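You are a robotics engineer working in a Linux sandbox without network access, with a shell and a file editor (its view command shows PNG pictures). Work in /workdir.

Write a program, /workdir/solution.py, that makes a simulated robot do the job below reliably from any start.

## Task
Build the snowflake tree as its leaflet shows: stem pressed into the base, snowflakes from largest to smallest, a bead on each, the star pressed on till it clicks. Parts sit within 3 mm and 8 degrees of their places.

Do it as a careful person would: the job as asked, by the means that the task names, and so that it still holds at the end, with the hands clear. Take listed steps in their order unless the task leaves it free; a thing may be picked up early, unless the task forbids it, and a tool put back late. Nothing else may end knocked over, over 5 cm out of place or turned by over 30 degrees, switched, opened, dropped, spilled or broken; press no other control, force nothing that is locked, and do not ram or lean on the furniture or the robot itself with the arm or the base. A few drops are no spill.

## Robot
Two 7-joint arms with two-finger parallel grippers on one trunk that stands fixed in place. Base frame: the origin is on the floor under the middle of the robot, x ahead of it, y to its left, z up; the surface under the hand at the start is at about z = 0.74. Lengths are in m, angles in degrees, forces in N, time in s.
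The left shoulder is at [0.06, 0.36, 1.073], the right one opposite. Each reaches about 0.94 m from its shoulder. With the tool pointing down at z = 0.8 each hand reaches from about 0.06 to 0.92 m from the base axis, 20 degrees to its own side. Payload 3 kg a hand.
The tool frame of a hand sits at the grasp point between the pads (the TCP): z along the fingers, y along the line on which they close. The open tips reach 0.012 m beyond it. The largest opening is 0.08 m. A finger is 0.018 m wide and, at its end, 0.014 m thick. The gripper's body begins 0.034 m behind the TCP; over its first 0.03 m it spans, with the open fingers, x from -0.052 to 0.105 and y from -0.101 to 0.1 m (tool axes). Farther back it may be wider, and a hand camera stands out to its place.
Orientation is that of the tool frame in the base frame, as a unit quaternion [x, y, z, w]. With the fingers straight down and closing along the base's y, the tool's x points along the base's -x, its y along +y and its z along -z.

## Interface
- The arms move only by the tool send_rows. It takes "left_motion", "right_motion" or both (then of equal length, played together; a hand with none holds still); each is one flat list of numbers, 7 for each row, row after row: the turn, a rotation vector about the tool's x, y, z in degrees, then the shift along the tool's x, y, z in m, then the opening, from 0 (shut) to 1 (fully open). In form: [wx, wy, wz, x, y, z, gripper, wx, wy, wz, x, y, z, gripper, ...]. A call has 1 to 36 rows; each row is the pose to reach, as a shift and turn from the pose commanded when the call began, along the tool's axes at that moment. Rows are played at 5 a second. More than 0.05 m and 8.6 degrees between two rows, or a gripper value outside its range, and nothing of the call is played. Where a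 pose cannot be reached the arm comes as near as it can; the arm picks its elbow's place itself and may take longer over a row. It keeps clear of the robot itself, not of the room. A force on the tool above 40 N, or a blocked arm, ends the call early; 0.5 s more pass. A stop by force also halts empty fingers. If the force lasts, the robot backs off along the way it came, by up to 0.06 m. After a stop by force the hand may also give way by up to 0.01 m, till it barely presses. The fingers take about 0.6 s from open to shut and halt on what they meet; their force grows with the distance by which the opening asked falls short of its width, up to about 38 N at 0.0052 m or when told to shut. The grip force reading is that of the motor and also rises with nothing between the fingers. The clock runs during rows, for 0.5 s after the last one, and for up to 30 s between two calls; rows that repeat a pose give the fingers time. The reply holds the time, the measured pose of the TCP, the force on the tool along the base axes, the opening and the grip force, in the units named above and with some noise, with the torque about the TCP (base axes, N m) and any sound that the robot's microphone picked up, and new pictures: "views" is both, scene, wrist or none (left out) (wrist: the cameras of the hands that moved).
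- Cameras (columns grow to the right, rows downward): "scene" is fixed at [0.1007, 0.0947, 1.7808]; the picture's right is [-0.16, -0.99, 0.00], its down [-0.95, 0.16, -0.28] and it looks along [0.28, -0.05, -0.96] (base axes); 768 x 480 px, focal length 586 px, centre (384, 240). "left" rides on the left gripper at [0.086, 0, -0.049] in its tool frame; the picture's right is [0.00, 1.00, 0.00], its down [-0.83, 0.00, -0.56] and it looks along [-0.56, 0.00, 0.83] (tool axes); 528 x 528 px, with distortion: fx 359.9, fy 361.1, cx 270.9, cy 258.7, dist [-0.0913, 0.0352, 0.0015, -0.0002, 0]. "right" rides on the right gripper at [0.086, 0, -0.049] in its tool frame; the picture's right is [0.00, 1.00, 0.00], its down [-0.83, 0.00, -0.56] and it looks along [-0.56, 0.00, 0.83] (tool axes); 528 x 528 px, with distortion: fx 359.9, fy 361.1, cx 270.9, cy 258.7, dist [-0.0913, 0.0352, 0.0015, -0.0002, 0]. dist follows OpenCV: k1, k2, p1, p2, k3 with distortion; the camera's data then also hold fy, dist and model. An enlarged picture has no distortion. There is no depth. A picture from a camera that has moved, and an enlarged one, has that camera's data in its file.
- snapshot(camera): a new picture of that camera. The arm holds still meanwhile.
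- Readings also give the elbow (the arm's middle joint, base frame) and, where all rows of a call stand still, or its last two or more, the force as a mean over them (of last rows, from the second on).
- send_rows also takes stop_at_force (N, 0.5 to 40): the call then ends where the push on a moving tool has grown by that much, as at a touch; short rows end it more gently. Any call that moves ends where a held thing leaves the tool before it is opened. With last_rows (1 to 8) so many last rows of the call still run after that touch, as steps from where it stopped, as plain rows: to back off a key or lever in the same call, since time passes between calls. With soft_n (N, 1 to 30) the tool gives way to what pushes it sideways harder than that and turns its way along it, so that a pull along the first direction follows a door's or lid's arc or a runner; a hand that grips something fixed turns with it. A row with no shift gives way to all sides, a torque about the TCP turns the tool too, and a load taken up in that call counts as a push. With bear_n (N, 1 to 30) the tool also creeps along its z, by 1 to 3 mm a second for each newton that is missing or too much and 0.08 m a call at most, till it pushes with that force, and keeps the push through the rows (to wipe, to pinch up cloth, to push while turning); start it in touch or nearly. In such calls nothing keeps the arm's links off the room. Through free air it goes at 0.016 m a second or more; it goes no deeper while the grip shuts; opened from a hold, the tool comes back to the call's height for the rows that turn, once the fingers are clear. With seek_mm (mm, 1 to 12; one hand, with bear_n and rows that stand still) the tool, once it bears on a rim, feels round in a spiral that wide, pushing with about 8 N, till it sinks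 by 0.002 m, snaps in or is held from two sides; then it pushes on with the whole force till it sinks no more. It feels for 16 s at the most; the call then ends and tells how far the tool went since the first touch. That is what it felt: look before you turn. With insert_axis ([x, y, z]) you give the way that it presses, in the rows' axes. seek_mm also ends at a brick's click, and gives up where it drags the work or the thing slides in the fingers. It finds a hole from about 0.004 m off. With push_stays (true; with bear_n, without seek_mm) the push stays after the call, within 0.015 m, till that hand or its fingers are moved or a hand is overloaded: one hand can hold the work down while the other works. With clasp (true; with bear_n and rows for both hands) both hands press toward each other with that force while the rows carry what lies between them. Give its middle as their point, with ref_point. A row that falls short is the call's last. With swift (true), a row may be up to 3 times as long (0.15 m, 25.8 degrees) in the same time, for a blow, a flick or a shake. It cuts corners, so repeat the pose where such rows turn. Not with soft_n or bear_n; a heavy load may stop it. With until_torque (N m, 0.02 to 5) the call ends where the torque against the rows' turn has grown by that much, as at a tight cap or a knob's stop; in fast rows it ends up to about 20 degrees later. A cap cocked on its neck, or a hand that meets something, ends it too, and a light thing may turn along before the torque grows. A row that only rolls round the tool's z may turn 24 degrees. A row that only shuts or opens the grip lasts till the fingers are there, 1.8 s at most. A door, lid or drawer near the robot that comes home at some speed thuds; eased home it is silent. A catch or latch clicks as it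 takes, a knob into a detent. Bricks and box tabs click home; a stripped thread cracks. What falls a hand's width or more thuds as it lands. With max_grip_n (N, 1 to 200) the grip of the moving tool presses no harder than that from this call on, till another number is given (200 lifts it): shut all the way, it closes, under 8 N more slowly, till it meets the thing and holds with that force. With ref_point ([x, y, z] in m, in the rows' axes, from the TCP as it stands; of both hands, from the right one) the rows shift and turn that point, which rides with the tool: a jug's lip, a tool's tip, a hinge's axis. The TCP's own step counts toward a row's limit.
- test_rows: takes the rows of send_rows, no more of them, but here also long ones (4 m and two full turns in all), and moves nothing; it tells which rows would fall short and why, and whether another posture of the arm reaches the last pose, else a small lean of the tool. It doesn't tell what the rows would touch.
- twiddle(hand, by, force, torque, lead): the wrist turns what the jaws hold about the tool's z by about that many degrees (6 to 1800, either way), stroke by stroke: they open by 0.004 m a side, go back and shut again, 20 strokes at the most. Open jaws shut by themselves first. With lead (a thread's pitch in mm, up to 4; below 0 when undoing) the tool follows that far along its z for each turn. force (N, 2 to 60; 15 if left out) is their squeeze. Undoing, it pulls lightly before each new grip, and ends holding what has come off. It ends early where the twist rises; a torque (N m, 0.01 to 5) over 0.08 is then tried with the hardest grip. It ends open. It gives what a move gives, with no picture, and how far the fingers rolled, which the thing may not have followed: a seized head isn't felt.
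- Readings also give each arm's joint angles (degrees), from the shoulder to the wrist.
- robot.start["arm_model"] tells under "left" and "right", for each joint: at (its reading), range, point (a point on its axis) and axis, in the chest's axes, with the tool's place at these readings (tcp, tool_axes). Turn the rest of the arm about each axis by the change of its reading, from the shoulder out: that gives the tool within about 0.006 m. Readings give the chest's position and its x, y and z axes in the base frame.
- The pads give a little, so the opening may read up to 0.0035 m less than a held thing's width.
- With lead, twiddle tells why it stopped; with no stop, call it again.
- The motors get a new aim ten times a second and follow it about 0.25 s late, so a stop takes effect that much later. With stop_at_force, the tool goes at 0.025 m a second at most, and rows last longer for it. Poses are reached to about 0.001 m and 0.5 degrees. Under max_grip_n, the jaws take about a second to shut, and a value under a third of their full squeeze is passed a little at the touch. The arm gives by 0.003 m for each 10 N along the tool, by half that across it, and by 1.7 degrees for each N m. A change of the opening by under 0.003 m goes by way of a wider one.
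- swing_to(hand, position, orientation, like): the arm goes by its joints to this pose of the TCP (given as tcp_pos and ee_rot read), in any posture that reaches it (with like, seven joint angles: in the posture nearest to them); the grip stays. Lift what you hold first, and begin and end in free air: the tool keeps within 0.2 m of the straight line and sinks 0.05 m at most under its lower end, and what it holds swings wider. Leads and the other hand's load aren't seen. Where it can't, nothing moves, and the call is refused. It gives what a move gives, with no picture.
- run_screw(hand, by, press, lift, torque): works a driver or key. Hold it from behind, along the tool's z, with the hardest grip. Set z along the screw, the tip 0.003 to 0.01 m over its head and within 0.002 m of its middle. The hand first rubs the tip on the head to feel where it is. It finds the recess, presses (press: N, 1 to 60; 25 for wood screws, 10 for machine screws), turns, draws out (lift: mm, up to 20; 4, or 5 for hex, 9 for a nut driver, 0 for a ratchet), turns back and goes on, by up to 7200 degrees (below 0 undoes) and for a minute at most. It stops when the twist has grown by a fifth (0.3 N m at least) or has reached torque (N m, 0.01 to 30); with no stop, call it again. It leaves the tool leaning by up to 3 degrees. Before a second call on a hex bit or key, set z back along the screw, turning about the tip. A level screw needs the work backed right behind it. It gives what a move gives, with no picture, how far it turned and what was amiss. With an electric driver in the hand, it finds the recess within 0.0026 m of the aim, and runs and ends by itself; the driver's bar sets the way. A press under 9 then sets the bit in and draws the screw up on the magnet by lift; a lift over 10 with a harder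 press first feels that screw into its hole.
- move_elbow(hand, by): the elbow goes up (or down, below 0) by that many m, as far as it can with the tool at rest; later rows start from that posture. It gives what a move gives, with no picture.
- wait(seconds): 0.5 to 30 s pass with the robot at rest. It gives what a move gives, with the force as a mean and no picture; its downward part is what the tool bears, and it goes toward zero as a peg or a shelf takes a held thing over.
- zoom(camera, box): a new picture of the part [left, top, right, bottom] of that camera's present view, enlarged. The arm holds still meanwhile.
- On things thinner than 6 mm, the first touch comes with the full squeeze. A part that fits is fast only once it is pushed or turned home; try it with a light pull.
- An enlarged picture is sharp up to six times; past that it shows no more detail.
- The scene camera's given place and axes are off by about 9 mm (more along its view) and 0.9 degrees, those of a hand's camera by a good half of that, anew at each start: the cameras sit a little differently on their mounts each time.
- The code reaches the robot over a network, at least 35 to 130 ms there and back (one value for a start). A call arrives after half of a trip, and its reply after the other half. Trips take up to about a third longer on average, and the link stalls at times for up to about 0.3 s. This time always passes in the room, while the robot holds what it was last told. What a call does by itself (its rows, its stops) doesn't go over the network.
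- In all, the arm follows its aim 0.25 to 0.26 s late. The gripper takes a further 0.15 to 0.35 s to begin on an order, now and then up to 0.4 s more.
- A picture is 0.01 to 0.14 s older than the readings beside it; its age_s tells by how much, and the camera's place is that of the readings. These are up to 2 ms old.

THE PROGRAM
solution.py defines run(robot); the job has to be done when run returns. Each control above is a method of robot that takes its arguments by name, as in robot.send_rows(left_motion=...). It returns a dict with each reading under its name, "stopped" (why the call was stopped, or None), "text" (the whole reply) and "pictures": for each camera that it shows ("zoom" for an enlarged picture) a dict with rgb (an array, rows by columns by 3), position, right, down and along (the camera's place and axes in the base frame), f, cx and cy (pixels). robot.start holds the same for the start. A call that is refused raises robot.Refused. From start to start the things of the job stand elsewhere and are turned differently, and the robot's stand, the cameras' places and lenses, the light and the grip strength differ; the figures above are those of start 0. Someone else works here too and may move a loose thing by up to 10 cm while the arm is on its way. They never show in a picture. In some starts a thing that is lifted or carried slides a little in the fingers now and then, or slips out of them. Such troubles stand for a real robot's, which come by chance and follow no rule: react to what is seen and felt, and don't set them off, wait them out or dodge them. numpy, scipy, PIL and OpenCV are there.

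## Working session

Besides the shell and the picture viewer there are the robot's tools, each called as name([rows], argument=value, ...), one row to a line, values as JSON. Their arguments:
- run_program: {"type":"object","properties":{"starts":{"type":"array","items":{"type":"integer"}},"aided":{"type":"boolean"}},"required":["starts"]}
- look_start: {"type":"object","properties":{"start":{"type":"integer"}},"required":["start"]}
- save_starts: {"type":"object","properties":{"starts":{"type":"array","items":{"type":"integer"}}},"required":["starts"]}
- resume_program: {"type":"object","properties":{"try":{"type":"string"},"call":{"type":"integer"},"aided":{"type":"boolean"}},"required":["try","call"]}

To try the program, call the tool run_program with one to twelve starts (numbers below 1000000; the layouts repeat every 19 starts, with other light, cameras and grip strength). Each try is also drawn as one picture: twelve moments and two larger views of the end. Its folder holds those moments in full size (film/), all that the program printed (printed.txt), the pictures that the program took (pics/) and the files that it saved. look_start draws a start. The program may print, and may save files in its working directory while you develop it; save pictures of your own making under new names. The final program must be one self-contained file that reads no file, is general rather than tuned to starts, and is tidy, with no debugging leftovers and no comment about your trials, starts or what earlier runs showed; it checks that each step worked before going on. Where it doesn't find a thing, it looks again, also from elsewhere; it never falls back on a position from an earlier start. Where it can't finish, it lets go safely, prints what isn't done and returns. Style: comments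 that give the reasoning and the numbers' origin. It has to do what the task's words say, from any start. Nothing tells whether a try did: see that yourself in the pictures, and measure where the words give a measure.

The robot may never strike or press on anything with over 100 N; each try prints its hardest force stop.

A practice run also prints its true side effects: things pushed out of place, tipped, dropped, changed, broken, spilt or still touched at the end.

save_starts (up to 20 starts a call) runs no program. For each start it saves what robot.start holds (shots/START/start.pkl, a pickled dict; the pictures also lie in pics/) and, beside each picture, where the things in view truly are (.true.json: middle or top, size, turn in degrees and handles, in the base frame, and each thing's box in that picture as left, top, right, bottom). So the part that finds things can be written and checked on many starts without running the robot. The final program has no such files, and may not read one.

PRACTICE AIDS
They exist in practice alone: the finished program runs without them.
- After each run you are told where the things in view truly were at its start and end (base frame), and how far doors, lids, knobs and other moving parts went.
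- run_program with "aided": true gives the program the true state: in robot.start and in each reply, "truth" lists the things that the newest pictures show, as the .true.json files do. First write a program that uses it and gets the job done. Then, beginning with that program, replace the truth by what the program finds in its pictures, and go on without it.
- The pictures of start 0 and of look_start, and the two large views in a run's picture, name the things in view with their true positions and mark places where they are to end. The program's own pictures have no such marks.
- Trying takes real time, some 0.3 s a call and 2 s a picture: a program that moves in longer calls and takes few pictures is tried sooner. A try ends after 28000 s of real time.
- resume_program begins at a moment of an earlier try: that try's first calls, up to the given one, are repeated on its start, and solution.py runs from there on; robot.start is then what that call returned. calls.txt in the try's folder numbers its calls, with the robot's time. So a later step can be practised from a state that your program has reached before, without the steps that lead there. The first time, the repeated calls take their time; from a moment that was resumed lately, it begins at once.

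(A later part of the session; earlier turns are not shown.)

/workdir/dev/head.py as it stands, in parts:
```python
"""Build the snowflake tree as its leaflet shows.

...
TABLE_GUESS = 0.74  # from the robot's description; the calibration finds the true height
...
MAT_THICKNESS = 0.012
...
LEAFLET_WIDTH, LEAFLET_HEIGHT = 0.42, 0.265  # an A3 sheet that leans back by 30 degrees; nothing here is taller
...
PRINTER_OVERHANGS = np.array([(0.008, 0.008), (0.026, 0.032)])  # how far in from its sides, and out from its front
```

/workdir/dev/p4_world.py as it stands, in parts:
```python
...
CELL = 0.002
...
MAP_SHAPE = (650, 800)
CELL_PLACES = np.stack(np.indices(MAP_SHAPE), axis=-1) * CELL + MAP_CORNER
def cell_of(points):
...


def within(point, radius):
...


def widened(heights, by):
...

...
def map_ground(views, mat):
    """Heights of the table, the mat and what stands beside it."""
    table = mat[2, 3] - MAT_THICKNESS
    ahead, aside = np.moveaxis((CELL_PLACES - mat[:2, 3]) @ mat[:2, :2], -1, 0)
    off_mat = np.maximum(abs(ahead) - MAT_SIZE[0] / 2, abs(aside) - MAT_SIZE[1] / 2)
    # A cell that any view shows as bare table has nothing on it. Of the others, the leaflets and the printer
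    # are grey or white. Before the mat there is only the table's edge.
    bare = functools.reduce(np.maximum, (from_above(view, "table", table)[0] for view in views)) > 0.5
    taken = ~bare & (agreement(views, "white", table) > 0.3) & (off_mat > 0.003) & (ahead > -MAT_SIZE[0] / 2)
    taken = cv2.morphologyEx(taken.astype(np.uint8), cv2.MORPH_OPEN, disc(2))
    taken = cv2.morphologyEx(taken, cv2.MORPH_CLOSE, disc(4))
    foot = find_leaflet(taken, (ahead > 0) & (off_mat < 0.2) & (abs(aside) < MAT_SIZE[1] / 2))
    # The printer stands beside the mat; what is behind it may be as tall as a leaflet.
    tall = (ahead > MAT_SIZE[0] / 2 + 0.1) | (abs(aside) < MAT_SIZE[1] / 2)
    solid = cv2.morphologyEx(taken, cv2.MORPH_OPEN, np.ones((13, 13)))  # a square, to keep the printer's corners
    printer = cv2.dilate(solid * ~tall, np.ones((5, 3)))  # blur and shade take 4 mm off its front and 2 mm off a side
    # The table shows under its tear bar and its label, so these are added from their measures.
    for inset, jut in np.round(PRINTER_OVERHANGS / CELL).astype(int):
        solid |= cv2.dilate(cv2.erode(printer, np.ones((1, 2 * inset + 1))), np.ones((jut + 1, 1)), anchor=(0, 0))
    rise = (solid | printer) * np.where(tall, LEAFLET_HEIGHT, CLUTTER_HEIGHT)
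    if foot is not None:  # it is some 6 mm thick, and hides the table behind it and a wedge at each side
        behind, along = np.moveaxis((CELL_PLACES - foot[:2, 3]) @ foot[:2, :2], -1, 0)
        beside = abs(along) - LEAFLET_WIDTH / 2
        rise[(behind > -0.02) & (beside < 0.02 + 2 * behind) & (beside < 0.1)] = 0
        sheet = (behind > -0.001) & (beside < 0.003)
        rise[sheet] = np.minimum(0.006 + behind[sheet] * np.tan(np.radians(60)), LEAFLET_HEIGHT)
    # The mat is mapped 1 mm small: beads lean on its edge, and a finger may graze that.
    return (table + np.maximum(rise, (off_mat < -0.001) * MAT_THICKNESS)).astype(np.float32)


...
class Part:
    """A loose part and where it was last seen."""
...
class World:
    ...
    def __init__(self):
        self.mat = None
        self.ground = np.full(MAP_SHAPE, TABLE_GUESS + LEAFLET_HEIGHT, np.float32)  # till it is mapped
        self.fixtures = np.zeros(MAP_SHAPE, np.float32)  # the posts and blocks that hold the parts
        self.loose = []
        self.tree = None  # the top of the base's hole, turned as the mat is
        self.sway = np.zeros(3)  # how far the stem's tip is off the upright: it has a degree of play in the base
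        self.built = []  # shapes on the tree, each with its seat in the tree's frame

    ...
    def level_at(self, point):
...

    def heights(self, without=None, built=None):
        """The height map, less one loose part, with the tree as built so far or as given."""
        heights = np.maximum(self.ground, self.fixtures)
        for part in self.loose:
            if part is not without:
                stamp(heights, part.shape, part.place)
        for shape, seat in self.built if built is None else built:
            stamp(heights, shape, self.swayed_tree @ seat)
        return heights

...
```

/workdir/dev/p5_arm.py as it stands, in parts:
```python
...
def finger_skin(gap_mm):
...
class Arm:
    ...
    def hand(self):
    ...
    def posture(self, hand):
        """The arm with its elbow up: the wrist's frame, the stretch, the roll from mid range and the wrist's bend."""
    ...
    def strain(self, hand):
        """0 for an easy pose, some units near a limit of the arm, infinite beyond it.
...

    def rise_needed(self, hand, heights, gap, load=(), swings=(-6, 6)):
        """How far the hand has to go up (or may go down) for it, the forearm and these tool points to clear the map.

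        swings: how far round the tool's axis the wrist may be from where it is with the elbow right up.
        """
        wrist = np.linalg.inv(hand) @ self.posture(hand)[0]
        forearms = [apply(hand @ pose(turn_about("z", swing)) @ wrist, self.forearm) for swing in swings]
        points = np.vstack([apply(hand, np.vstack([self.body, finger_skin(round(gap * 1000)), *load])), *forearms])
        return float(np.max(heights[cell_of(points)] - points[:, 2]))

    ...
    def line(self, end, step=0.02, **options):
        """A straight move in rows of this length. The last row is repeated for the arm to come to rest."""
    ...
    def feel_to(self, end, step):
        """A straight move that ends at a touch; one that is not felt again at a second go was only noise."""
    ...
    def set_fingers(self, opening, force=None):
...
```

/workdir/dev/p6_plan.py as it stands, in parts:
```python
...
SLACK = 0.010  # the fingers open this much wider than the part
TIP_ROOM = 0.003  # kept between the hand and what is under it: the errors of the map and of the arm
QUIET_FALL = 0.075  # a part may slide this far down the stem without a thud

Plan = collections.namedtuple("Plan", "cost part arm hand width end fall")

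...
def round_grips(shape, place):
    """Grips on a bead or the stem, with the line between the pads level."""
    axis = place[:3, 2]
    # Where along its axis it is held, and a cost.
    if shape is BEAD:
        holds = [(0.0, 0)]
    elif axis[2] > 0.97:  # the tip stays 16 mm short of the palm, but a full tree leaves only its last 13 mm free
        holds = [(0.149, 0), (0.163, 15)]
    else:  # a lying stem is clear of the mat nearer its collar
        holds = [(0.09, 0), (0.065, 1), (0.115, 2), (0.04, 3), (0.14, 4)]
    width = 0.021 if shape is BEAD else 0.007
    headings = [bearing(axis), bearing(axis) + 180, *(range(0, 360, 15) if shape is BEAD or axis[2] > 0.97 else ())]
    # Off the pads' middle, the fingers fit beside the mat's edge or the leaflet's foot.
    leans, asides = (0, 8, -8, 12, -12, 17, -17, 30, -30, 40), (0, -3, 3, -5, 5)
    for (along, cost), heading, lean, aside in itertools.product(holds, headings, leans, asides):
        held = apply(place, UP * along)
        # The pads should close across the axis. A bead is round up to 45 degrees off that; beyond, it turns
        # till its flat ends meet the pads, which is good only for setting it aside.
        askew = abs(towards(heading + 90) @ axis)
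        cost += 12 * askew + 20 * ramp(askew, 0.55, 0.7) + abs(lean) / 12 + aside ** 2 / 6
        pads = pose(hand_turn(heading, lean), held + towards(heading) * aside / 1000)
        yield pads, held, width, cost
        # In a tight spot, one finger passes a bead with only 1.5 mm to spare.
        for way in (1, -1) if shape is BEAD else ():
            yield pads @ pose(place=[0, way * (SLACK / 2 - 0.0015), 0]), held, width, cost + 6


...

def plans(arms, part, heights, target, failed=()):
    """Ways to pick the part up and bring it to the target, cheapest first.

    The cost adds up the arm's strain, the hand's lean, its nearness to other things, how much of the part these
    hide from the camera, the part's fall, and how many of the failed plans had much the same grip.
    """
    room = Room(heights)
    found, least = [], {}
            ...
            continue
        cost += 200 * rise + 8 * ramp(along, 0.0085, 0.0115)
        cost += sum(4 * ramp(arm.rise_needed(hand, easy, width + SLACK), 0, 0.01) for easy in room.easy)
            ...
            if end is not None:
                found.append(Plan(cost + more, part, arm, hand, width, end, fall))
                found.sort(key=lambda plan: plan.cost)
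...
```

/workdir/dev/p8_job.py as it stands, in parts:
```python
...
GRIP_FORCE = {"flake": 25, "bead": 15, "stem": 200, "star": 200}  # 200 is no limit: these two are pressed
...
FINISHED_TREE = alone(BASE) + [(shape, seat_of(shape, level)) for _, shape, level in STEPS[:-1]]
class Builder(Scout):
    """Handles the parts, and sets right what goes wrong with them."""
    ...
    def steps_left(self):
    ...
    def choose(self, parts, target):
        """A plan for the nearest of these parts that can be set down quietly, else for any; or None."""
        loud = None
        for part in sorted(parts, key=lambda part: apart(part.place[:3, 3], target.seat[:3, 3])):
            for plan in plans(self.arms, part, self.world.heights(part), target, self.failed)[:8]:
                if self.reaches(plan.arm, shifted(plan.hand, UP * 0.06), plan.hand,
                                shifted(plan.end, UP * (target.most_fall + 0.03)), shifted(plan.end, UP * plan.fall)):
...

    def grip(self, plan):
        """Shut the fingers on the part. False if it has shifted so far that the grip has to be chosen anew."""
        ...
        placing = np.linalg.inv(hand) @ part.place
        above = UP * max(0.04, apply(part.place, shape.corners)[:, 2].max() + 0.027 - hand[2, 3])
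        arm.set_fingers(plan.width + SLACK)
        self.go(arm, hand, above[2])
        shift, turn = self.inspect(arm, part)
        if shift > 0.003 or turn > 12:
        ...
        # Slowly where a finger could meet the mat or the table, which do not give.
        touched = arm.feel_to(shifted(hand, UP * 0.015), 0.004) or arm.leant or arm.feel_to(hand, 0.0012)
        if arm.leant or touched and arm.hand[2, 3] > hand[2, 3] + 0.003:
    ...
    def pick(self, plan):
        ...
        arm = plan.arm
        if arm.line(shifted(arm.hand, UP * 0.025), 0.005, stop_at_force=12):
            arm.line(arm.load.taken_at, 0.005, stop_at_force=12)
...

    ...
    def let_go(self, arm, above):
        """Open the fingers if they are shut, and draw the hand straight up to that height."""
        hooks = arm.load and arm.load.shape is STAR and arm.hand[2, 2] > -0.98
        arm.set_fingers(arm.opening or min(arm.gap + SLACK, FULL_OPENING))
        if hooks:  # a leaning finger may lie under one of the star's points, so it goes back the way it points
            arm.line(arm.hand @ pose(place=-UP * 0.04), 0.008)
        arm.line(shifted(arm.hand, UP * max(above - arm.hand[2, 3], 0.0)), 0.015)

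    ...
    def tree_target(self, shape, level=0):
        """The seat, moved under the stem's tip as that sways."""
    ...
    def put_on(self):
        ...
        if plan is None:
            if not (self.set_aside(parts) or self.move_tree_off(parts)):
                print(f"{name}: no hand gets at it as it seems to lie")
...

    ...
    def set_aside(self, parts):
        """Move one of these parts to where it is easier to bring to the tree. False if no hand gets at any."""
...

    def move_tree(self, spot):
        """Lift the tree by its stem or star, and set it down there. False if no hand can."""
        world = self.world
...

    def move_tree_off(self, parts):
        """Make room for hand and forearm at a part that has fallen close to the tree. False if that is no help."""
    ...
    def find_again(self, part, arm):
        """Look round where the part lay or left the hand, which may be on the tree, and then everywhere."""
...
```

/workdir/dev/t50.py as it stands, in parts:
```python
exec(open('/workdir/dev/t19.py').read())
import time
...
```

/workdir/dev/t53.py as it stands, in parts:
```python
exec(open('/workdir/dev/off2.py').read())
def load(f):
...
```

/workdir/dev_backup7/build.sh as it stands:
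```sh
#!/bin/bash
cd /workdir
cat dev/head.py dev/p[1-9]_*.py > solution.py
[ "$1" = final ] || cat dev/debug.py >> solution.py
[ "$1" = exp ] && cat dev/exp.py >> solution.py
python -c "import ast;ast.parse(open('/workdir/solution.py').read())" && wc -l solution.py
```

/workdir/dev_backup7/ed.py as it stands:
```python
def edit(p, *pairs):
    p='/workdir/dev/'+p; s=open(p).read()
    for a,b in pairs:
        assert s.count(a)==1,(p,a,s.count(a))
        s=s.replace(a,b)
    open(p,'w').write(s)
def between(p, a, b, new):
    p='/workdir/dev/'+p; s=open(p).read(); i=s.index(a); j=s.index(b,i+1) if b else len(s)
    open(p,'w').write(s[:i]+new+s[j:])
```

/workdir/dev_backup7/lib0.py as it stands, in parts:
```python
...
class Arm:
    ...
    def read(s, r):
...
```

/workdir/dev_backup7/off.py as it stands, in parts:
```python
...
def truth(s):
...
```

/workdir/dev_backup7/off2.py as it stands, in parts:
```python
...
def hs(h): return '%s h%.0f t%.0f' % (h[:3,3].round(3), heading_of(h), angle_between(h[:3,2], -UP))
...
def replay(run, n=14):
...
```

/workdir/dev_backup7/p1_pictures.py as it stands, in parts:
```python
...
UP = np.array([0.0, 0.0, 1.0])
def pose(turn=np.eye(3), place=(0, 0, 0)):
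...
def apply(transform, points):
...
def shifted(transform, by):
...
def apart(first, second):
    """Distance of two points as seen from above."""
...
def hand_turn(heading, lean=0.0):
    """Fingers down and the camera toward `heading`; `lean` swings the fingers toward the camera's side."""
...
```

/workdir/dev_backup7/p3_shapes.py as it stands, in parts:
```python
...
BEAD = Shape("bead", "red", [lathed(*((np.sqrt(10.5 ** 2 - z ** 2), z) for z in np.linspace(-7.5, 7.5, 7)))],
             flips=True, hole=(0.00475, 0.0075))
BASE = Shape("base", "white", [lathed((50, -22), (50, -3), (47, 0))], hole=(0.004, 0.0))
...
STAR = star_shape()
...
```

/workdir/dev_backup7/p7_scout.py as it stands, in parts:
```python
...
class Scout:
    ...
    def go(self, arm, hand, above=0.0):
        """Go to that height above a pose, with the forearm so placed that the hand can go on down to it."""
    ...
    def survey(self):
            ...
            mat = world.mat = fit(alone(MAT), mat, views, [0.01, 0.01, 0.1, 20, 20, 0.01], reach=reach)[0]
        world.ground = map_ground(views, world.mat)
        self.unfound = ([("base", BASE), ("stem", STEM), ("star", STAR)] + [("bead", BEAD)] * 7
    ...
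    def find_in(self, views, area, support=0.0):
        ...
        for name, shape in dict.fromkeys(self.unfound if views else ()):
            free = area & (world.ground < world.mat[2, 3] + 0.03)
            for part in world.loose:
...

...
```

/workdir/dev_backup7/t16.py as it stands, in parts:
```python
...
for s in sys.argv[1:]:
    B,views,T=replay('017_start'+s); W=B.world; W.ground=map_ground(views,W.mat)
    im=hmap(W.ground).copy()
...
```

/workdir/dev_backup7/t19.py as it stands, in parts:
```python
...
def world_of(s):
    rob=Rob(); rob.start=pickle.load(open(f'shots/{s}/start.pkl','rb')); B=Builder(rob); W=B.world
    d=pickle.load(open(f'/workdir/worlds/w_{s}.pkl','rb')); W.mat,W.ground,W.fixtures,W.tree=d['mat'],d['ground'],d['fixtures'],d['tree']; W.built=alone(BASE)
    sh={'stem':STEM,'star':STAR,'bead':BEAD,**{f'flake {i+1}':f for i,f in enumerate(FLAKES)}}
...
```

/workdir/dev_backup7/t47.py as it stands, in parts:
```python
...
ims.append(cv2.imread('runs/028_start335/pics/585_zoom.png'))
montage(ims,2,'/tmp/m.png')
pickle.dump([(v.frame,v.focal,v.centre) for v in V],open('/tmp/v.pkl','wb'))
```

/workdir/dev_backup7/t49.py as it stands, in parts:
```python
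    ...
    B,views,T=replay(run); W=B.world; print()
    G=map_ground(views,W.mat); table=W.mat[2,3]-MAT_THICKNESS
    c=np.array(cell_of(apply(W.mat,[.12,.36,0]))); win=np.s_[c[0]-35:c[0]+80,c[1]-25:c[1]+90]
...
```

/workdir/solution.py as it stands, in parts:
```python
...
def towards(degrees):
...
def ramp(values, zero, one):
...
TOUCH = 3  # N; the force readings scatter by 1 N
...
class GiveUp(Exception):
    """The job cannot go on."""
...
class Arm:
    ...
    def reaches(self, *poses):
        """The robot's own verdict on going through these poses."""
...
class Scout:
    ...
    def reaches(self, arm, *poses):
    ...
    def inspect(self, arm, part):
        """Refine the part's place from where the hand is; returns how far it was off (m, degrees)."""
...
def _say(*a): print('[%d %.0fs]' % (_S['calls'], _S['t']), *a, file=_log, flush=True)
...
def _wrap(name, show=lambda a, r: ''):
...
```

```bash
cd /workdir; grep -n "map_ground\|\.ground\|Plan(\|plans(" dev/p*.py | cut -c1-170; python - <<'EOF'
exec(open('dev/ed.py').read())
edit('p4_world.py',
('''    """Heights of the table, the mat and what stands beside it."""''', '''    """Heights of the table, the mat and what stands beside it; and the same without what juts out of the printer."""'''),
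("""    # The table shows under its tear bar and its label, so these are added from their measures.
    for inset, jut in np.round(PRINTER_OVERHANGS / CELL).astype(int):
        solid |= cv2.dilate(cv2.erode(printer, np.ones((1, 2 * inset + 1))), np.ones((jut + 1, 1)), anchor=(0, 0))
""", ""),
("""    return (table + np.maximum(rise, (off_mat < -0.001) * MAT_THICKNESS)).astype(np.float32)
""", """    floor = ground = (table + np.maximum(rise, (off_mat < -0.001) * MAT_THICKNESS)).astype(np.float32)
    # The table shows under the printer's tear bar and label, so these are added from their measures.
    for inset, jut in np.round(PRINTER_OVERHANGS / CELL).astype(int):
        roof = cv2.erode(np.where(printer, floor, 0), np.ones((1, 2 * inset + 1)))
        ground = np.maximum(ground, cv2.dilate(roof, np.ones((jut + 1, 1)), anchor=(0, 0)))
    return ground, floor
"""),
("""        self.ground = np.full(MAP_SHAPE, TABLE_GUESS + LEAFLET_HEIGHT, np.float32)  # till it is mapped
""", """        self.ground = self.floor = np.full(MAP_SHAPE, TABLE_GUESS + LEAFLET_HEIGHT, np.float32)  # till it is mapped
"""),
('''    def heights(self, without=None, built=None):
        """The height map, less one loose part, with the tree as built so far or as given."""
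        heights = np.maximum(self.ground, self.fixtures)
''', '''    def heights(self, without=None, built=None, overhangs=True):
        """The height map, less one loose part, with the tree as built so far or as given."""
        heights = np.maximum(self.ground if overhangs else self.floor, self.fixtures)
'''))
edit('p7_scout.py', ("world.ground = map_ground(", "world.ground, world.floor = map_ground("),
 ("free = area & (world.ground <", "free = area & (world.floor <"))
edit('p6_plan.py',
('''Plan = collections.namedtuple("Plan", "cost part arm hand width end fall")''',
 '''LIFT = 0.025  # a part is clear of its holder once it is lifted this far

Plan = collections.namedtuple("Plan", "cost part arm hand way_out width end fall")'''.replace("LIFT", "LIFT", 1)),
("without a thud\n\nLIFT", "without a thud\nLIFT"),
("def plans(arms, part, heights, target, failed=()):", "def plans(arms, part, heights, target, failed=(), overhangs=None):"),
('''how many of the failed plans had much the same grip.
''', '''how many of the failed plans had much the same grip.
    overhangs: a map of things that only the fingers pass under, coming and going along their own axis.
'''),
("""        cost += 200 * rise +""", """        way_out = UP if overhangs is None else -hand[:3, 2]
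        if overhangs is not None and arm.rise_needed(shifted(hand, way_out * LIFT), overhangs, width + SLACK) > 0:
            continue
        cost += 200 * rise +"""),
("Plan(cost + more, part, arm, hand, width, end, fall)", "Plan(cost + more, part, arm, hand, way_out, width, end, fall)"))
edit('p8_job.py',
("""        loud = None
        for part in sorted(parts, key=lambda part: apart(part.place[:3, 3], target.seat[:3, 3])):
            for plan in plans(self.arms, part, self.world.heights(part), target, self.failed)[:8]:
""", """        world, loud = self.world, None
        for part in sorted(parts, key=lambda part: apart(part.place[:3, 3], target.seat[:3, 3])):
            found = plans(self.arms, part, world.heights(part), target, self.failed)
            if not found and np.any((world.ground > world.floor) & within(part.place[:3, 3], 0.04)):
                found = plans(self.arms, part, world.heights(part, overhangs=False), target, self.failed,
                              widened(world.heights(part), 0.004))
            for plan in found[:8]:
"""),
("""        above = UP * max(0.04, apply(part.place, shape.corners)[:, 2].max() + 0.027 - hand[2, 3])
        arm.set_fingers(plan.width + SLACK)
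        self.go(arm, hand, above[2])
""", """        above = plan.way_out * max(0.04, apply(part.place, shape.corners)[:, 2].max() + 0.027 - hand[2, 3])
        arm.set_fingers(plan.width + SLACK)
        self.go(arm, shifted(hand, above * [1, 1, 0]), above[2])
"""),
("arm.feel_to(shifted(hand, UP * 0.015), 0.004) or", "arm.feel_to(shifted(hand, plan.way_out * 0.015), 0.004) or"),
("arm.line(shifted(arm.hand, UP * 0.025), 0.005, stop_at_force=12)", "arm.line(shifted(arm.hand, plan.way_out * LIFT), 0.005, stop_at_force=12)"),
("""        hooks = arm.load and arm.load.shape is STAR and arm.hand[2, 2] > -0.98
""", """        # A leaning finger may lie under one of the star's points or the printer's label: it goes back as it came.
        hooks = (arm.load and arm.load.shape is STAR and arm.hand[2, 2] > -0.98
                 or arm.rise_needed(arm.hand, self.world.ground, arm.gap) > 0.02)
"""),
("""        if hooks:  # a leaning finger may lie under one of the star's points, so it goes back the way it points
""", """        if hooks:
"""))
EOF
sed -i 's/W.ground=map_ground(views,W.mat)/W.ground,W.floor=map_ground(views,W.mat)/; s/G=map_ground(views,W.mat)/G=map_ground(views,W.mat)[0]/' dev/t4[469].py
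cat > dev/t54.py <<'EOF'
exec(open('/workdir/dev/off2.py').read())
B,views,T=replay('031_start69'); W=B.world; W.ground,W.floor=map_ground(views,W.mat); print()
W.tree=pose(W.mat[:3,:3],[.59,.07,W.mat[2,3]-BASE.bottom]); W.built=FINISHED_TREE[:-1]; B.reaches=lambda *a:True
pickle.dump((W.mat,W.ground,W.floor),open('/tmp/g69.pkl','wb'))
tg=B.tree_target(BEAD,6); half=int(sys.argv[1])
pts=[(x,y) for x in (.60,.615,.622,.63) for y in (.445,.455,.465,.48,.504,.53,.55)]+[(x,y) for x in (.66,.69,.73,.76,.79) for y in (.417,.405)]+[(.65,.418),(.805,.47),(.805,.52)]
for x,y in pts[half::2]:
    bead=Part('bead',BEAD,pose(place=[x,y,W.level_at(np.array([x,y]))+.0075])); W.loose=[bead]; t=time.time()
    p=B.choose([bead],tg)
    print(x,y,'NONE' if p is None else '%s c%.1f %s'%(hs(p.hand),p.cost,'' if p.way_out[2]==1 else 'SLANT'),'%.0fs'%(time.time()-t),flush=True)
EOF
(python dev/t54.py 0 > /tmp/a0.txt 2>&1 & python dev/t54.py 1 > /tmp/a1.txt 2>&1; wait); sort /tmp/a0.txt /tmp/a1.txt
```

```text
dev/p4_world.py:95:def map_ground(views, mat):
dev/p4_world.py:210:        self.ground = np.full(MAP_SHAPE, TABLE_GUESS + LEAFLET_HEIGHT, np.float32)  # till it is mapped
dev/p4_world.py:260:        heights = np.maximum(self.ground, self.fixtures)
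dev/p6_plan.py:109:def plans(arms, part, heights, target, failed=()):
dev/p6_plan.py:140:                found.append(Plan(cost + more, part, arm, hand, width, end, fall))
dev/p7_scout.py:113:        world.ground = map_ground(views, world.mat)
dev/p7_scout.py:127:            free = area & (world.ground < world.mat[2, 3] + 0.03)
dev/p7_scout.py:169:        tops = np.where(world.ground < world.mat[2, 3] + 0.03, world.heights() - world.mat[2, 3], 0)
dev/p7_scout.py:222:            place = world.grounded(shape, world.rested(shape, shape.upright(place)), views[0].eye)
dev/p8_job.py:57:            for plan in plans(self.arms, part, self.world.heights(part), target, self.failed)[:8]:
dev/p8_job.py:367:            found = plans(self.arms, Part(part.name, STAR, place), heights, self.tree_target(STAR))
dev/p8_job.py:415:                    and plans(self.arms, part, world.heights(part, moved), target)):
dev/p8_job.py:428:                        if not plans(self.arms, part, world.heights(part, FINISHED_TREE), target)]
0.6 0.445 [0.6   0.443 0.757] h90 t40 c12.2  6s
0.6 0.455 [0.6   0.454 0.757] h75 t30 c10.5  5s
0.6 0.465 [0.599 0.464 0.757] h60 t30 c9.9  4s
0.6 0.48 [0.599 0.479 0.757] h60 t30 c13.9  7s
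0.6 0.504 [0.6   0.504 0.756] h180 t8 c3.7 SLANT 7s
0.6 0.53 [0.598 0.531 0.757] h-30 t40 c15.1  6s
0.6 0.55 [0.598 0.551 0.757] h-30 t40 c11.1  5s
0.615 0.445 [0.615 0.443 0.757] h90 t40 c12.2  6s
0.615 0.455 [0.615 0.453 0.757] h75 t40 c11.3  6s
0.615 0.465 [0.614 0.463 0.757] h60 t40 c14.3  7s
0.615 0.48 [0.614 0.48  0.756] h180 t17 c8.9 SLANT 12s
0.615 0.504 [0.614 0.504 0.756] h180 t12 c10.0 SLANT 11s
0.615 0.53 [0.614 0.53  0.756] h180 t12 c9.9 SLANT 13s
0.615 0.55 [0.614 0.55  0.757] h-0 t30 c25.9  8s
0.622 0.445 [0.622 0.444 0.757] h90 t30 c13.9  7s
0.622 0.455 [0.622 0.453 0.757] h75 t40 c14.3  7s
0.622 0.465 [0.622 0.463 0.757] h75 t40 c18.8  7s
0.622 0.48 [0.621 0.48  0.756] h180 t17 c12.9 SLANT 14s
0.622 0.504 [0.621 0.504 0.756] h180 t17 c12.5 SLANT 10s
0.622 0.53 [0.621 0.53  0.756] h180 t17 c12.3 SLANT 12s
0.622 0.55 [0.618 0.551 0.757] h-15 t30 c29.9  6s
0.63 0.445 [0.626 0.444 0.757] h90 t30 c19.9  6s
0.63 0.455 [0.629 0.453 0.757] h60 t40 c19.4  8s
0.63 0.465 [0.629 0.464 0.757] h60 t30 c17.9 SLANT 10s
0.63 0.48 [0.629 0.478 0.757] h60 t40 c18.3 SLANT 15s
0.63 0.504 [0.626 0.504 0.757] h180 t30 c20.3 SLANT 9s
0.63 0.53 [0.626 0.53  0.757] h180 t30 c20.2 SLANT 11s
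0.63 0.55 [0.629 0.55  0.757] h165 t30 c13.9 SLANT 10s
0.65 0.418 [0.65  0.417 0.768] h90 t17 c7.7  3s
0.66 0.405 [0.662 0.407 0.768] h45 t17 c6.7  3s
0.66 0.417 [0.66  0.416 0.769] h90 t30 c9.9  3s
0.69 0.405 [0.689 0.404 0.769] h60 t30 c9.9  6s
0.69 0.417 [0.69  0.415 0.769] h75 t40 c10.3  3s
0.73 0.405 NONE 8s
0.73 0.417 NONE 5s
0.76 0.405 [0.76  0.404 0.757] h75 t30 c9.9  5s
0.76 0.417 [0.76  0.415 0.757] h75 t40 c10.3  5s
0.79 0.405 [0.79  0.405 0.756] h-105 t8 c9.2  4s
0.79 0.417 [0.79  0.416 0.757] h90 t30 c10.0  4s
0.805 0.47 NONE 6s
0.805 0.52 NONE 8s
mat [0.5505 0.0695 0.7514] 0.05 q 0.90 
mat [0.5505 0.0695 0.7514] 0.05 q 0.90 
```

```bash
cd /workdir; python - <<'EOF'
exec(open('dev/ed.py').read())
edit('p5_arm.py', ("def rise_needed(self, hand, heights, gap, load=(), swings=(-6, 6)):", "def rise_needed(self, hand, heights, gap, load=(), swings=(-6, 6), exempt=0.0):"),
('''is with the elbow right up.
        """
''', '''is with the elbow right up.
        exempt: how much of the fingers' ends is left out.
        """
'''),
("""        points = np.vstack([apply(hand, np.vstack([self.body, finger_skin(round(gap * 1000)), *load])), *forearms])
""", """        fingers = finger_skin(round(gap * 1000)) - UP * exempt
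        points = np.vstack([apply(hand, np.vstack([self.body, fingers, *load])), *forearms])
"""))
edit('p6_plan.py', ("arm.rise_needed(shifted(hand, way_out * LIFT), overhangs, width + SLACK) > 0", "arm.rise_needed(hand, overhangs, width + SLACK, exempt=LIFT) > 0"),
("a map of things that only the fingers pass under, coming and going along their own axis.", "a map of things that only the fingers' ends pass under, coming and going along their own axis."))
EOF
sed -i 's/^pts=.*/pts=[(x,y) for x in (.60,.615,.622,.63) for y in (.465,.48,.504,.53,.55)]/' dev/t54.py
(python dev/t54.py 0 > /tmp/a0.txt 2>&1 & python dev/t54.py 1 > /tmp/a1.txt 2>&1; wait); sort /tmp/a0.txt /tmp/a1.txt
cat > dev/t55.py <<'EOF'
exec(open('/workdir/dev/t19.py').read())
k=1500; im=np.full((int(.62*k),int(1.0*k),3),255,np.uint8)
f=lambda p:(int((.5-p[1])*k),int((.36-p[0])*k))
cv2.rectangle(im,f((.165,.36)),f((-.165,-.36)),(180,180,180),1); cv2.rectangle(im,f((.115,.382)),f((.22,.497)),(0,0,0),2)
dm={}
for s in range(19):
    T=truth(s); m=np.array([t for t in T if 'stem' in t['name']][0]['centre'][:2])+[0,.15]
    for t in T:
        p=np.array(t['centre'][:2])-m
        if 'bead' in t['name']:
            cv2.circle(im,f(p),int(.0105*k),(0,0,220),-1); cv2.putText(im,str(s),(f(p)[0]-8,f(p)[1]+4),0,.4,(255,255,255))
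            for u in T:
                if u is not t and any(n in u['name'] for n in ('flake','stem','star','bead')) and 'leaflet' not in u['name']:
                    d=apart(t['centre'],u['centre'])-max(u['size'][:2])/2; n=u['name'].split()[-1]; dm[n]=min(dm.get(n,9),d)
        elif any(n in t['name'] for n in ('snowflake','stem','star')): cv2.circle(im,f(p),int(max(t['size'][:2])/2*k),(0,160,0),1)
    if os.path.exists(f'worlds/w_{s}.pkl'):
        B,W=world_of(s); M=((W.ground>W.mat[2,3]+.005)&(abs(CELL_PLACES[...,1]-m[1])<.33)&(CELL_PLACES[...,0]-m[0]<.3))
        for c in cv2.findContours(M.astype(np.uint8),cv2.RETR_EXTERNAL,cv2.CHAIN_APPROX_NONE)[0]:
            cv2.polylines(im,[np.array([f(CELL_PLACES[r,q]-m) for q,r in c[:,0]])],True,(200,100,0),1)
        D=ndimage.distance_transform_edt(~M)*2; dm.setdefault('leaflet',[]).append(int(min(D[cell_of(t['centre'])] for t in T if 'bead' in t['name'])))
print(dm); cv2.imwrite('/tmp/m.png',im)
EOF
python dev/t55.py
```

```text
0.6 0.465 [0.599 0.464 0.757] h60 t30 c9.9  3s
0.6 0.48 [0.599 0.479 0.757] h60 t30 c13.9  4s
0.6 0.504 NONE 8s
0.6 0.53 [0.598 0.531 0.757] h-30 t40 c15.1  4s
0.6 0.55 [0.598 0.551 0.757] h-30 t40 c11.1  4s
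0.615 0.465 [0.614 0.463 0.757] h60 t40 c14.3  6s
0.615 0.48 [0.614 0.478 0.757] h60 t40 c14.3 SLANT 10s
0.615 0.504 NONE 12s
0.615 0.53 NONE 15s
0.615 0.55 [0.614 0.55  0.757] h-0 t30 c25.9  6s
0.622 0.465 [0.622 0.463 0.757] h75 t40 c18.8  5s
0.622 0.48 [0.621 0.478 0.757] h60 t40 c14.3 SLANT 10s
0.622 0.504 NONE 9s
0.622 0.53 [0.621 0.53  0.757] h-15 t30 c17.2 SLANT 9s
0.622 0.55 [0.618 0.551 0.757] h-15 t30 c29.9  7s
0.63 0.465 [0.629 0.464 0.757] h60 t30 c17.9 SLANT 13s
0.63 0.48 [0.628 0.476 0.757] h60 t40 c21.0 SLANT 12s
0.63 0.504 [0.626 0.504 0.757] h-0 t30 c27.7 SLANT 13s
0.63 0.53 [0.626 0.53  0.757] h-0 t30 c27.4 SLANT 15s
0.63 0.55 [0.626 0.551 0.757] h-15 t30 c21.9 SLANT 10s
mat [0.5505 0.0695 0.7514] 0.05 q 0.90 
mat [0.5505 0.0695 0.7514] 0.05 q 0.90 
{'snowflake': 0.029760766921898087, 'bead': 0.031796571965113235, 'stem': 0.024055512754639897, 'topper': 0.02335394445602159, 'leaflet': [278, 28, 92, 268, 116, 53, 18, 89, 214, 42, 133, 42, 153, 112, 101, 108, 290]}
```

View /tmp/m.png

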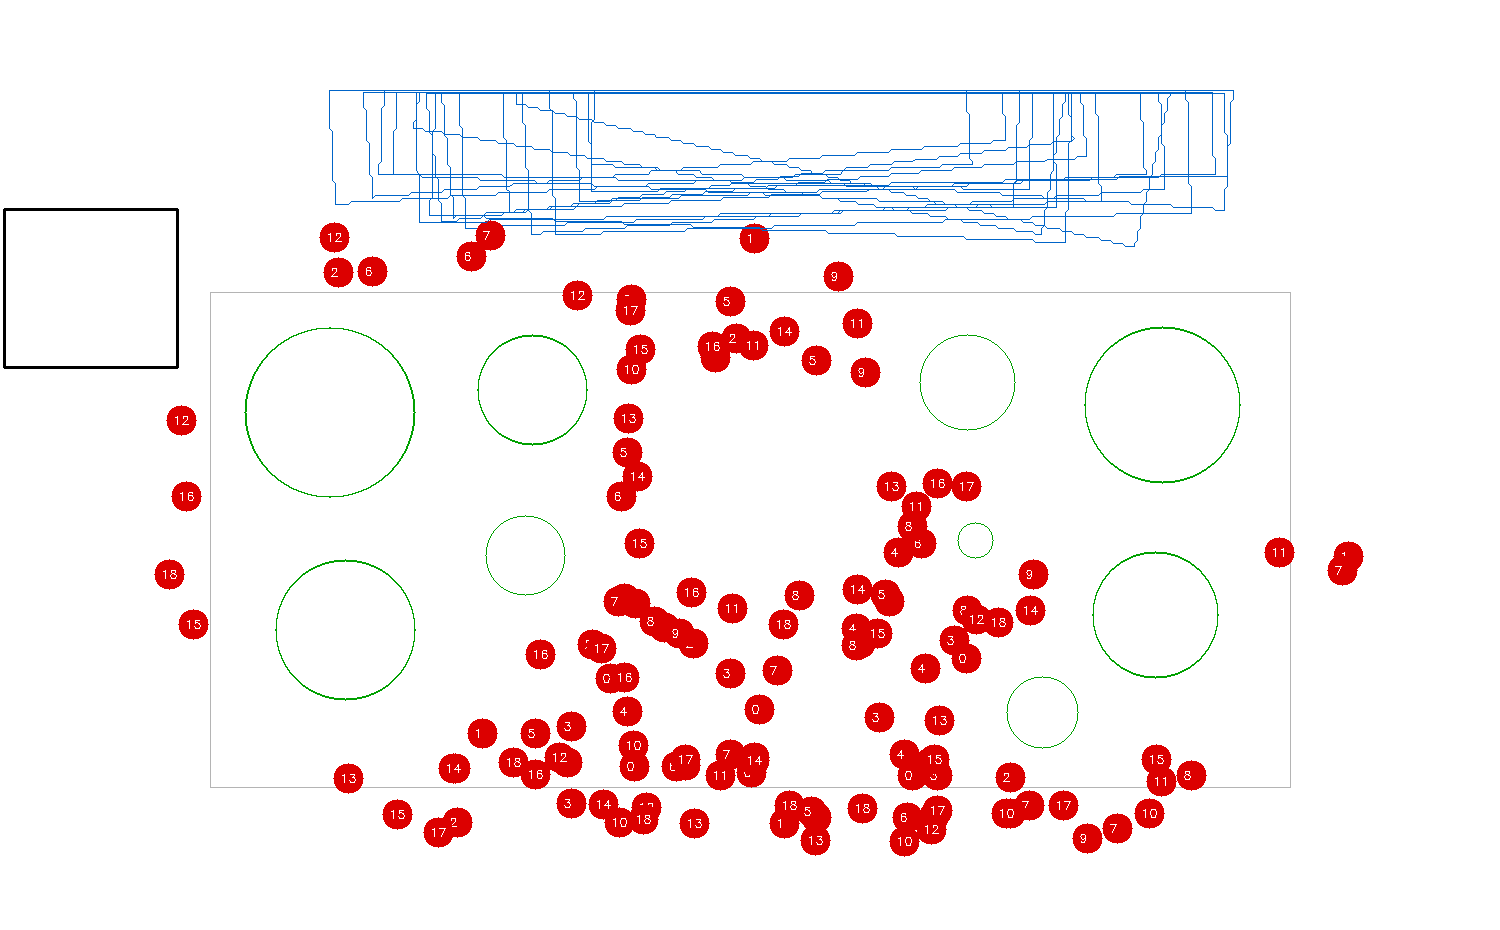

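```bash
cd /workdir; cat > dev/t56.py <<'EOF'
exec(open('/workdir/dev/t19.py').read())
B,W=world_of(12); W.mat,W.ground,W.floor=pickle.load(open('/tmp/g69.pkl','rb')); W.loose=[]; W.built=FINISHED_TREE[:-1]; arm=B.arms[0]
H=widened(W.heights(),.004); F=widened(W.heights(overhangs=False),.002)
for x in (.6,.615,.63):
  for h,l in ((0,17),(0,24),(0,30),(0,40),(30,30),(-30,30),(30,40),(45,40),(180,-30),(180,-40)):
    hand=pose(hand_turn(h,l),[x,.504,.757]); P=apply(hand,arm.body); e=H[cell_of(P)]-P[:,2]; 
    print(x,h,l,'stretch %.2f roll %.0f bend %.0f'%arm.posture(hand)[1:],'strain %.1f'%arm.strain(hand),'floor %.0f'%(1e3*arm.rise_needed(hand,F,.031)),'roof %.0f'%(1e3*arm.rise_needed(hand,H,.031,exempt=LIFT)),'body',(arm.body[e.argmax()]*1e3).round(),'%.0f'%(e.max()*1e3))
EOF
python dev/t56.py
```

```text
0.6 0 17 stretch 0.44 roll 125 bend -4 strain 3.7 floor 2 roof 2 body [ 97. -13. -44.] 2
0.6 0 24 stretch 0.44 roll 128 bend -15 strain 5.1 floor -3 roof -7 body [ 97. -13. -44.] -7
0.6 0 30 stretch 0.43 roll 133 bend -24 strain inf floor -3 roof -14 body [ 97. -13. -44.] -14
0.6 0 40 stretch 0.43 roll 137 bend -39 strain inf floor -3 roof -17 body [-53. -18. -44.] -17
0.6 30 30 stretch 0.43 roll 137 bend -24 strain inf floor -3 roof -14 body [ 97. -13. -44.] -14
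0.6 -30 30 stretch 0.46 roll -98 bend 20 strain 0.0 floor -3 roof 38 body [  10. -103.  -34.] 38
0.6 30 40 stretch 0.43 roll 133 bend -39 strain inf floor -3 roof -17 body [-53. -18. -44.] -17
0.6 45 40 stretch 0.45 roll 136 bend -36 strain inf floor -3 roof -17 body [-53. -18. -44.] -17
0.6 180 -30 stretch 0.43 roll -47 bend -24 strain inf floor -3 roof -7 body [ 97. -13. -44.] -7
0.6 180 -40 stretch 0.43 roll -43 bend -39 strain inf floor 11 roof 11 body [ 97. -13. -44.] 11
0.615 0 17 stretch 0.46 roll -175 bend 2 strain inf floor 2 roof 2 body [ 97. -13. -44.] 2
0.615 0 24 stretch 0.45 roll 126 bend -13 strain 4.7 floor -3 roof -7 body [ 97. -13. -44.] -7
0.615 0 30 stretch 0.44 roll 132 bend -22 strain inf floor -3 roof -14 body [ 97. -13. -44.] -14
0.615 0 40 stretch 0.44 roll 136 bend -37 strain inf floor -3 roof -17 body [-53. -18. -44.] -17
0.615 30 30 stretch 0.44 roll 139 bend -22 strain inf floor -3 roof 57 body [ 21.  26. -34.] 32
0.615 -30 30 stretch 0.47 roll -101 bend 20 strain 0.0 floor -3 roof 57 body [  -5. -103.  -34.] 46
0.615 30 40 stretch 0.44 roll 135 bend -37 strain inf floor -3 roof -17 body [-53. -18. -44.] -17
0.615 45 40 stretch 0.47 roll 139 bend -35 strain inf floor -3 roof 60 body [ 21.  26. -34.] 33
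0.615 180 -30 stretch 0.44 roll -48 bend -22 strain inf floor -3 roof 13 body [-42. -18. -44.] 13
0.615 180 -40 stretch 0.44 roll -44 bend -37 strain inf floor 11 roof 11 body [ 97. -13. -44.] 11
0.63 0 17 stretch 0.47 roll 177 bend 3 strain inf floor 2 roof 59 body [ 10. -38. -34.] 37
0.63 0 24 stretch 0.47 roll 122 bend -12 strain 4.2 floor -3 roof 58 body [ 16. -38. -34.] 35
0.63 0 30 stretch 0.46 roll 130 bend -21 strain 5.8 floor -3 roof 57 body [ 21. -44. -34.] 32
0.63 0 40 stretch 0.45 roll 134 bend -36 strain inf floor -3 roof -17 body [-53. -18. -44.] -17
0.63 30 30 stretch 0.46 roll 141 bend -21 strain 6.8 floor -3 roof 64 body [ 10.  15. -34.] 38
0.63 -30 30 stretch 0.48 roll -104 bend 20 strain 0.0 floor 38 roof 66 body [ -21. -103.  -34.] 53
0.63 30 40 stretch 0.45 roll 136 bend -35 strain inf floor -3 roof 64 body [ 16.  21. -34.] 36
0.63 45 40 stretch 0.48 roll 142 bend -34 strain inf floor 36 roof 68 body [ 10.  15. -34.] 40
0.63 180 -30 stretch 0.46 roll -50 bend -21 strain 3.9 floor -3 roof 57 body [-21. -26. -34.] 32
0.63 180 -40 stretch 0.45 roll -46 bend -36 strain inf floor 11 roof 15 body [-37. -18. -44.] 15
```

```bash
cd /workdir; python - <<'EOF'
exec(open('dev/ed.py').read())
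edit('p6_plan.py', ("17, -17, 30, -30, 40)", "17, -17, 24, 30, -30, 40)"))
open('dev/p6_plan.py','a').write('''def slides(arms, part, heights, level):
    """Ways to slide a bead over the level ground under it with the shut fingertips on its top, best first.

    A bead is easy to grip with 3 cm of bare ground round it, and nothing tall within the palm's 11 cm.
    """
    start, room = part.place[:3, 3], widened(heights, 0.003)
    bare, open_air = (ndimage.distance_transform_edt(area) * CELL
                      for area in (abs(heights - level) < 0.001, heights < level + 0.03))
    tips = np.append(start[:2], apply(part.place, BEAD.corners)[:, 2].max() + 0.012)
    found = []
    for length, direction in itertools.product((0.025, 0.05, 0.075), range(0, 360, 15)):
        way = towards(direction) * length
        end = cell_of(start + way)
        cost = 10 * ramp(bare[end], 0.03, 0.01) + 20 * ramp(open_air[end], 0.11, 0.03) + 30 * length
        if bare[cell_of(np.linspace(start, start + way, 20))].min() < min(BEAD.radius, bare[cell_of(start)]):
            continue
        for arm, heading in itertools.product(arms, range(0, 360, 15)):
            hands = [pose(hand_turn(heading, 0), tips + way * share) for share in (0, 0.5, 1)]
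            strain = max(arm.strain(hand) for hand in hands)
            if strain < np.inf and all(arm.rise_needed(hand, room, 0.0) < 0 for hand in hands):
                found.append(Plan(cost + strain, part, arm, hands[0], UP, 0.0, hands[-1], 0.0))
    return sorted(found, key=lambda plan: plan.cost)


''')
edit('p8_job.py', ("if not (self.set_aside(parts) or self.move_tree_off(parts)):", "if not (self.set_aside(parts) or self.move_tree_off(parts) or shape is BEAD and self.slide_out(parts[0])):"),
('''    def move_tree(self, spot):
''', '''    def slide_out(self, part):
        """Slide a bead out of a corner where the fingers cannot get round it. False if no hand gets at its top."""
        world = self.world
        for plan in slides(self.arms, part, world.heights(part), world.level_at(part.place[:3, 3]))[:8]:
            if self.reaches(plan.arm, shifted(plan.hand, UP * 0.06), plan.hand, plan.end):
                self.plan, arm = plan, plan.arm
                arm.set_fingers(0.0, GRIP_FORCE["bead"])
                self.go(arm, plan.hand, 0.04)
                if self.inspect(arm, part)[0] < 0.003:
                    arm.feel_to(shifted(plan.hand, UP * 0.012), 0.004)
                    arm.feel_to(shifted(plan.hand, -UP * 0.001), 0.0012)
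                    arm.line(shifted(arm.hand, (plan.end - plan.hand)[:3, 3]), 0.004, bear_n=TOUCH)
                    arm.line(shifted(arm.hand, UP * 0.05), 0.01)
                    self.find_again(part, arm)
                return True
        return False

    def move_tree(self, spot):
'''))
EOF
tail -30 dev/p6_plan.py | head -8
cat > dev/exp2.py <<'EOF'

# ======================= EXPERIMENT: a bead slid into the pocket first (not in the final file)
_sv2 = Builder.survey
def _survey2(self):
    global slides
    _sv2(self); w = self.world; goal = apply(w.mat, [.18, .33, 0])
    bead = min((p for p in w.loose if p.shape is BEAD), key=lambda p: apart(p.place[:3,3], goal))
    goal[0] = min(bead.place[0,3] + .001, w.mat[0,3] + .182); goal[1] = min(goal[1], bead.place[1,3] + .08)
    real = slides
    def fake(arms, part, heights, level):
        tips = part.place[:3,3] + UP*.0195; hand = pose(hand_turn(90, 0), tips)
        return [Plan(0, part, arms[0], hand, UP, 0, shifted(hand, (goal - tips)*[1,1,0]), 0)]
    slides = fake; _say('PUT', bead.place[:3,3], 'to', goal); self.slide_out(bead); slides = real
    _S['goal'] = goal
Builder.survey = _survey2
_po = Builder.put_on
def _put_on(self):
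    if len(self.world.built) > 3: raise GiveUp('experiment over')
    w = self.world; keep = w.fixtures.copy(); others = []
    if self.steps_left[0][1] is BEAD:
        others = sorted((p for p in w.loose if p.shape is BEAD), key=lambda p: apart(p.place[:3,3], _S['goal']))[1:]
    ch = Builder.choose
    Builder.choose = lambda s, parts, t: ch(s, [p for p in parts if p not in others], t)
    w.loose.sort(key=lambda p: p in others)
    try: _po(self)
    finally: Builder.choose = ch
Builder.put_on = _put_on
Builder.make_room = lambda s: None
Builder.move_tree_off = lambda s, p: False
_wrap('slide_out', lambda a, r: '%s' % r)
EOF
dev/build.sh; cat dev/exp2.py >> solution.py
cat > dev/t57.py <<'EOF'
exec(open('/workdir/dev/t19.py').read())
B,W=world_of(12); W.mat,W.ground,W.floor=pickle.load(open('/tmp/g69.pkl','rb')); W.loose=[]; W.built=FINISHED_TREE[:-1]
for x,y in ((.726,.417),(.73,.405),(.735,.38),(.805,.47),(.63,.449),(.64,.445)):
    bead=Part('bead',BEAD,pose(place=[x,y,W.level_at(np.array([x,y]))+.0075])); t=time.time()
    r=slides(B.arms,bead,W.heights(),W.level_at(bead.place[:3,3])); print(x,y,len(r),[(hs(p.hand),(p.end-p.hand)[:2,3].round(3),round(p.cost,1)) for p in r[:2]],'%.1fs'%(time.time()-t))
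EOF
python dev/t57.py
```

```text
            if end is not None:
                found.append(Plan(cost + more, part, arm, hand, way_out, width, end, fall))
                found.sort(key=lambda plan: plan.cost)
    return found


def slides(arms, part, heights, level):
    """Ways to slide a bead over the level ground under it with the shut fingertips on its top, best first.
2279 solution.py
0.726 0.417 0 [] 2.0s
0.73 0.405 0 [] 2.2s
0.735 0.38 89 [('[0.735 0.38  0.766] h-120 t0', array([ 0.025, -0.043]), np.float32(1.5)), ('[0.735 0.38  0.766] h-120 t0', array([ 0.035, -0.035]), np.float32(2.0))] 3.6s
0.805 0.47 0 [] 3.0s
0.63 0.449 0 [] 1.9s
0.64 0.445 0 [] 1.3s
```

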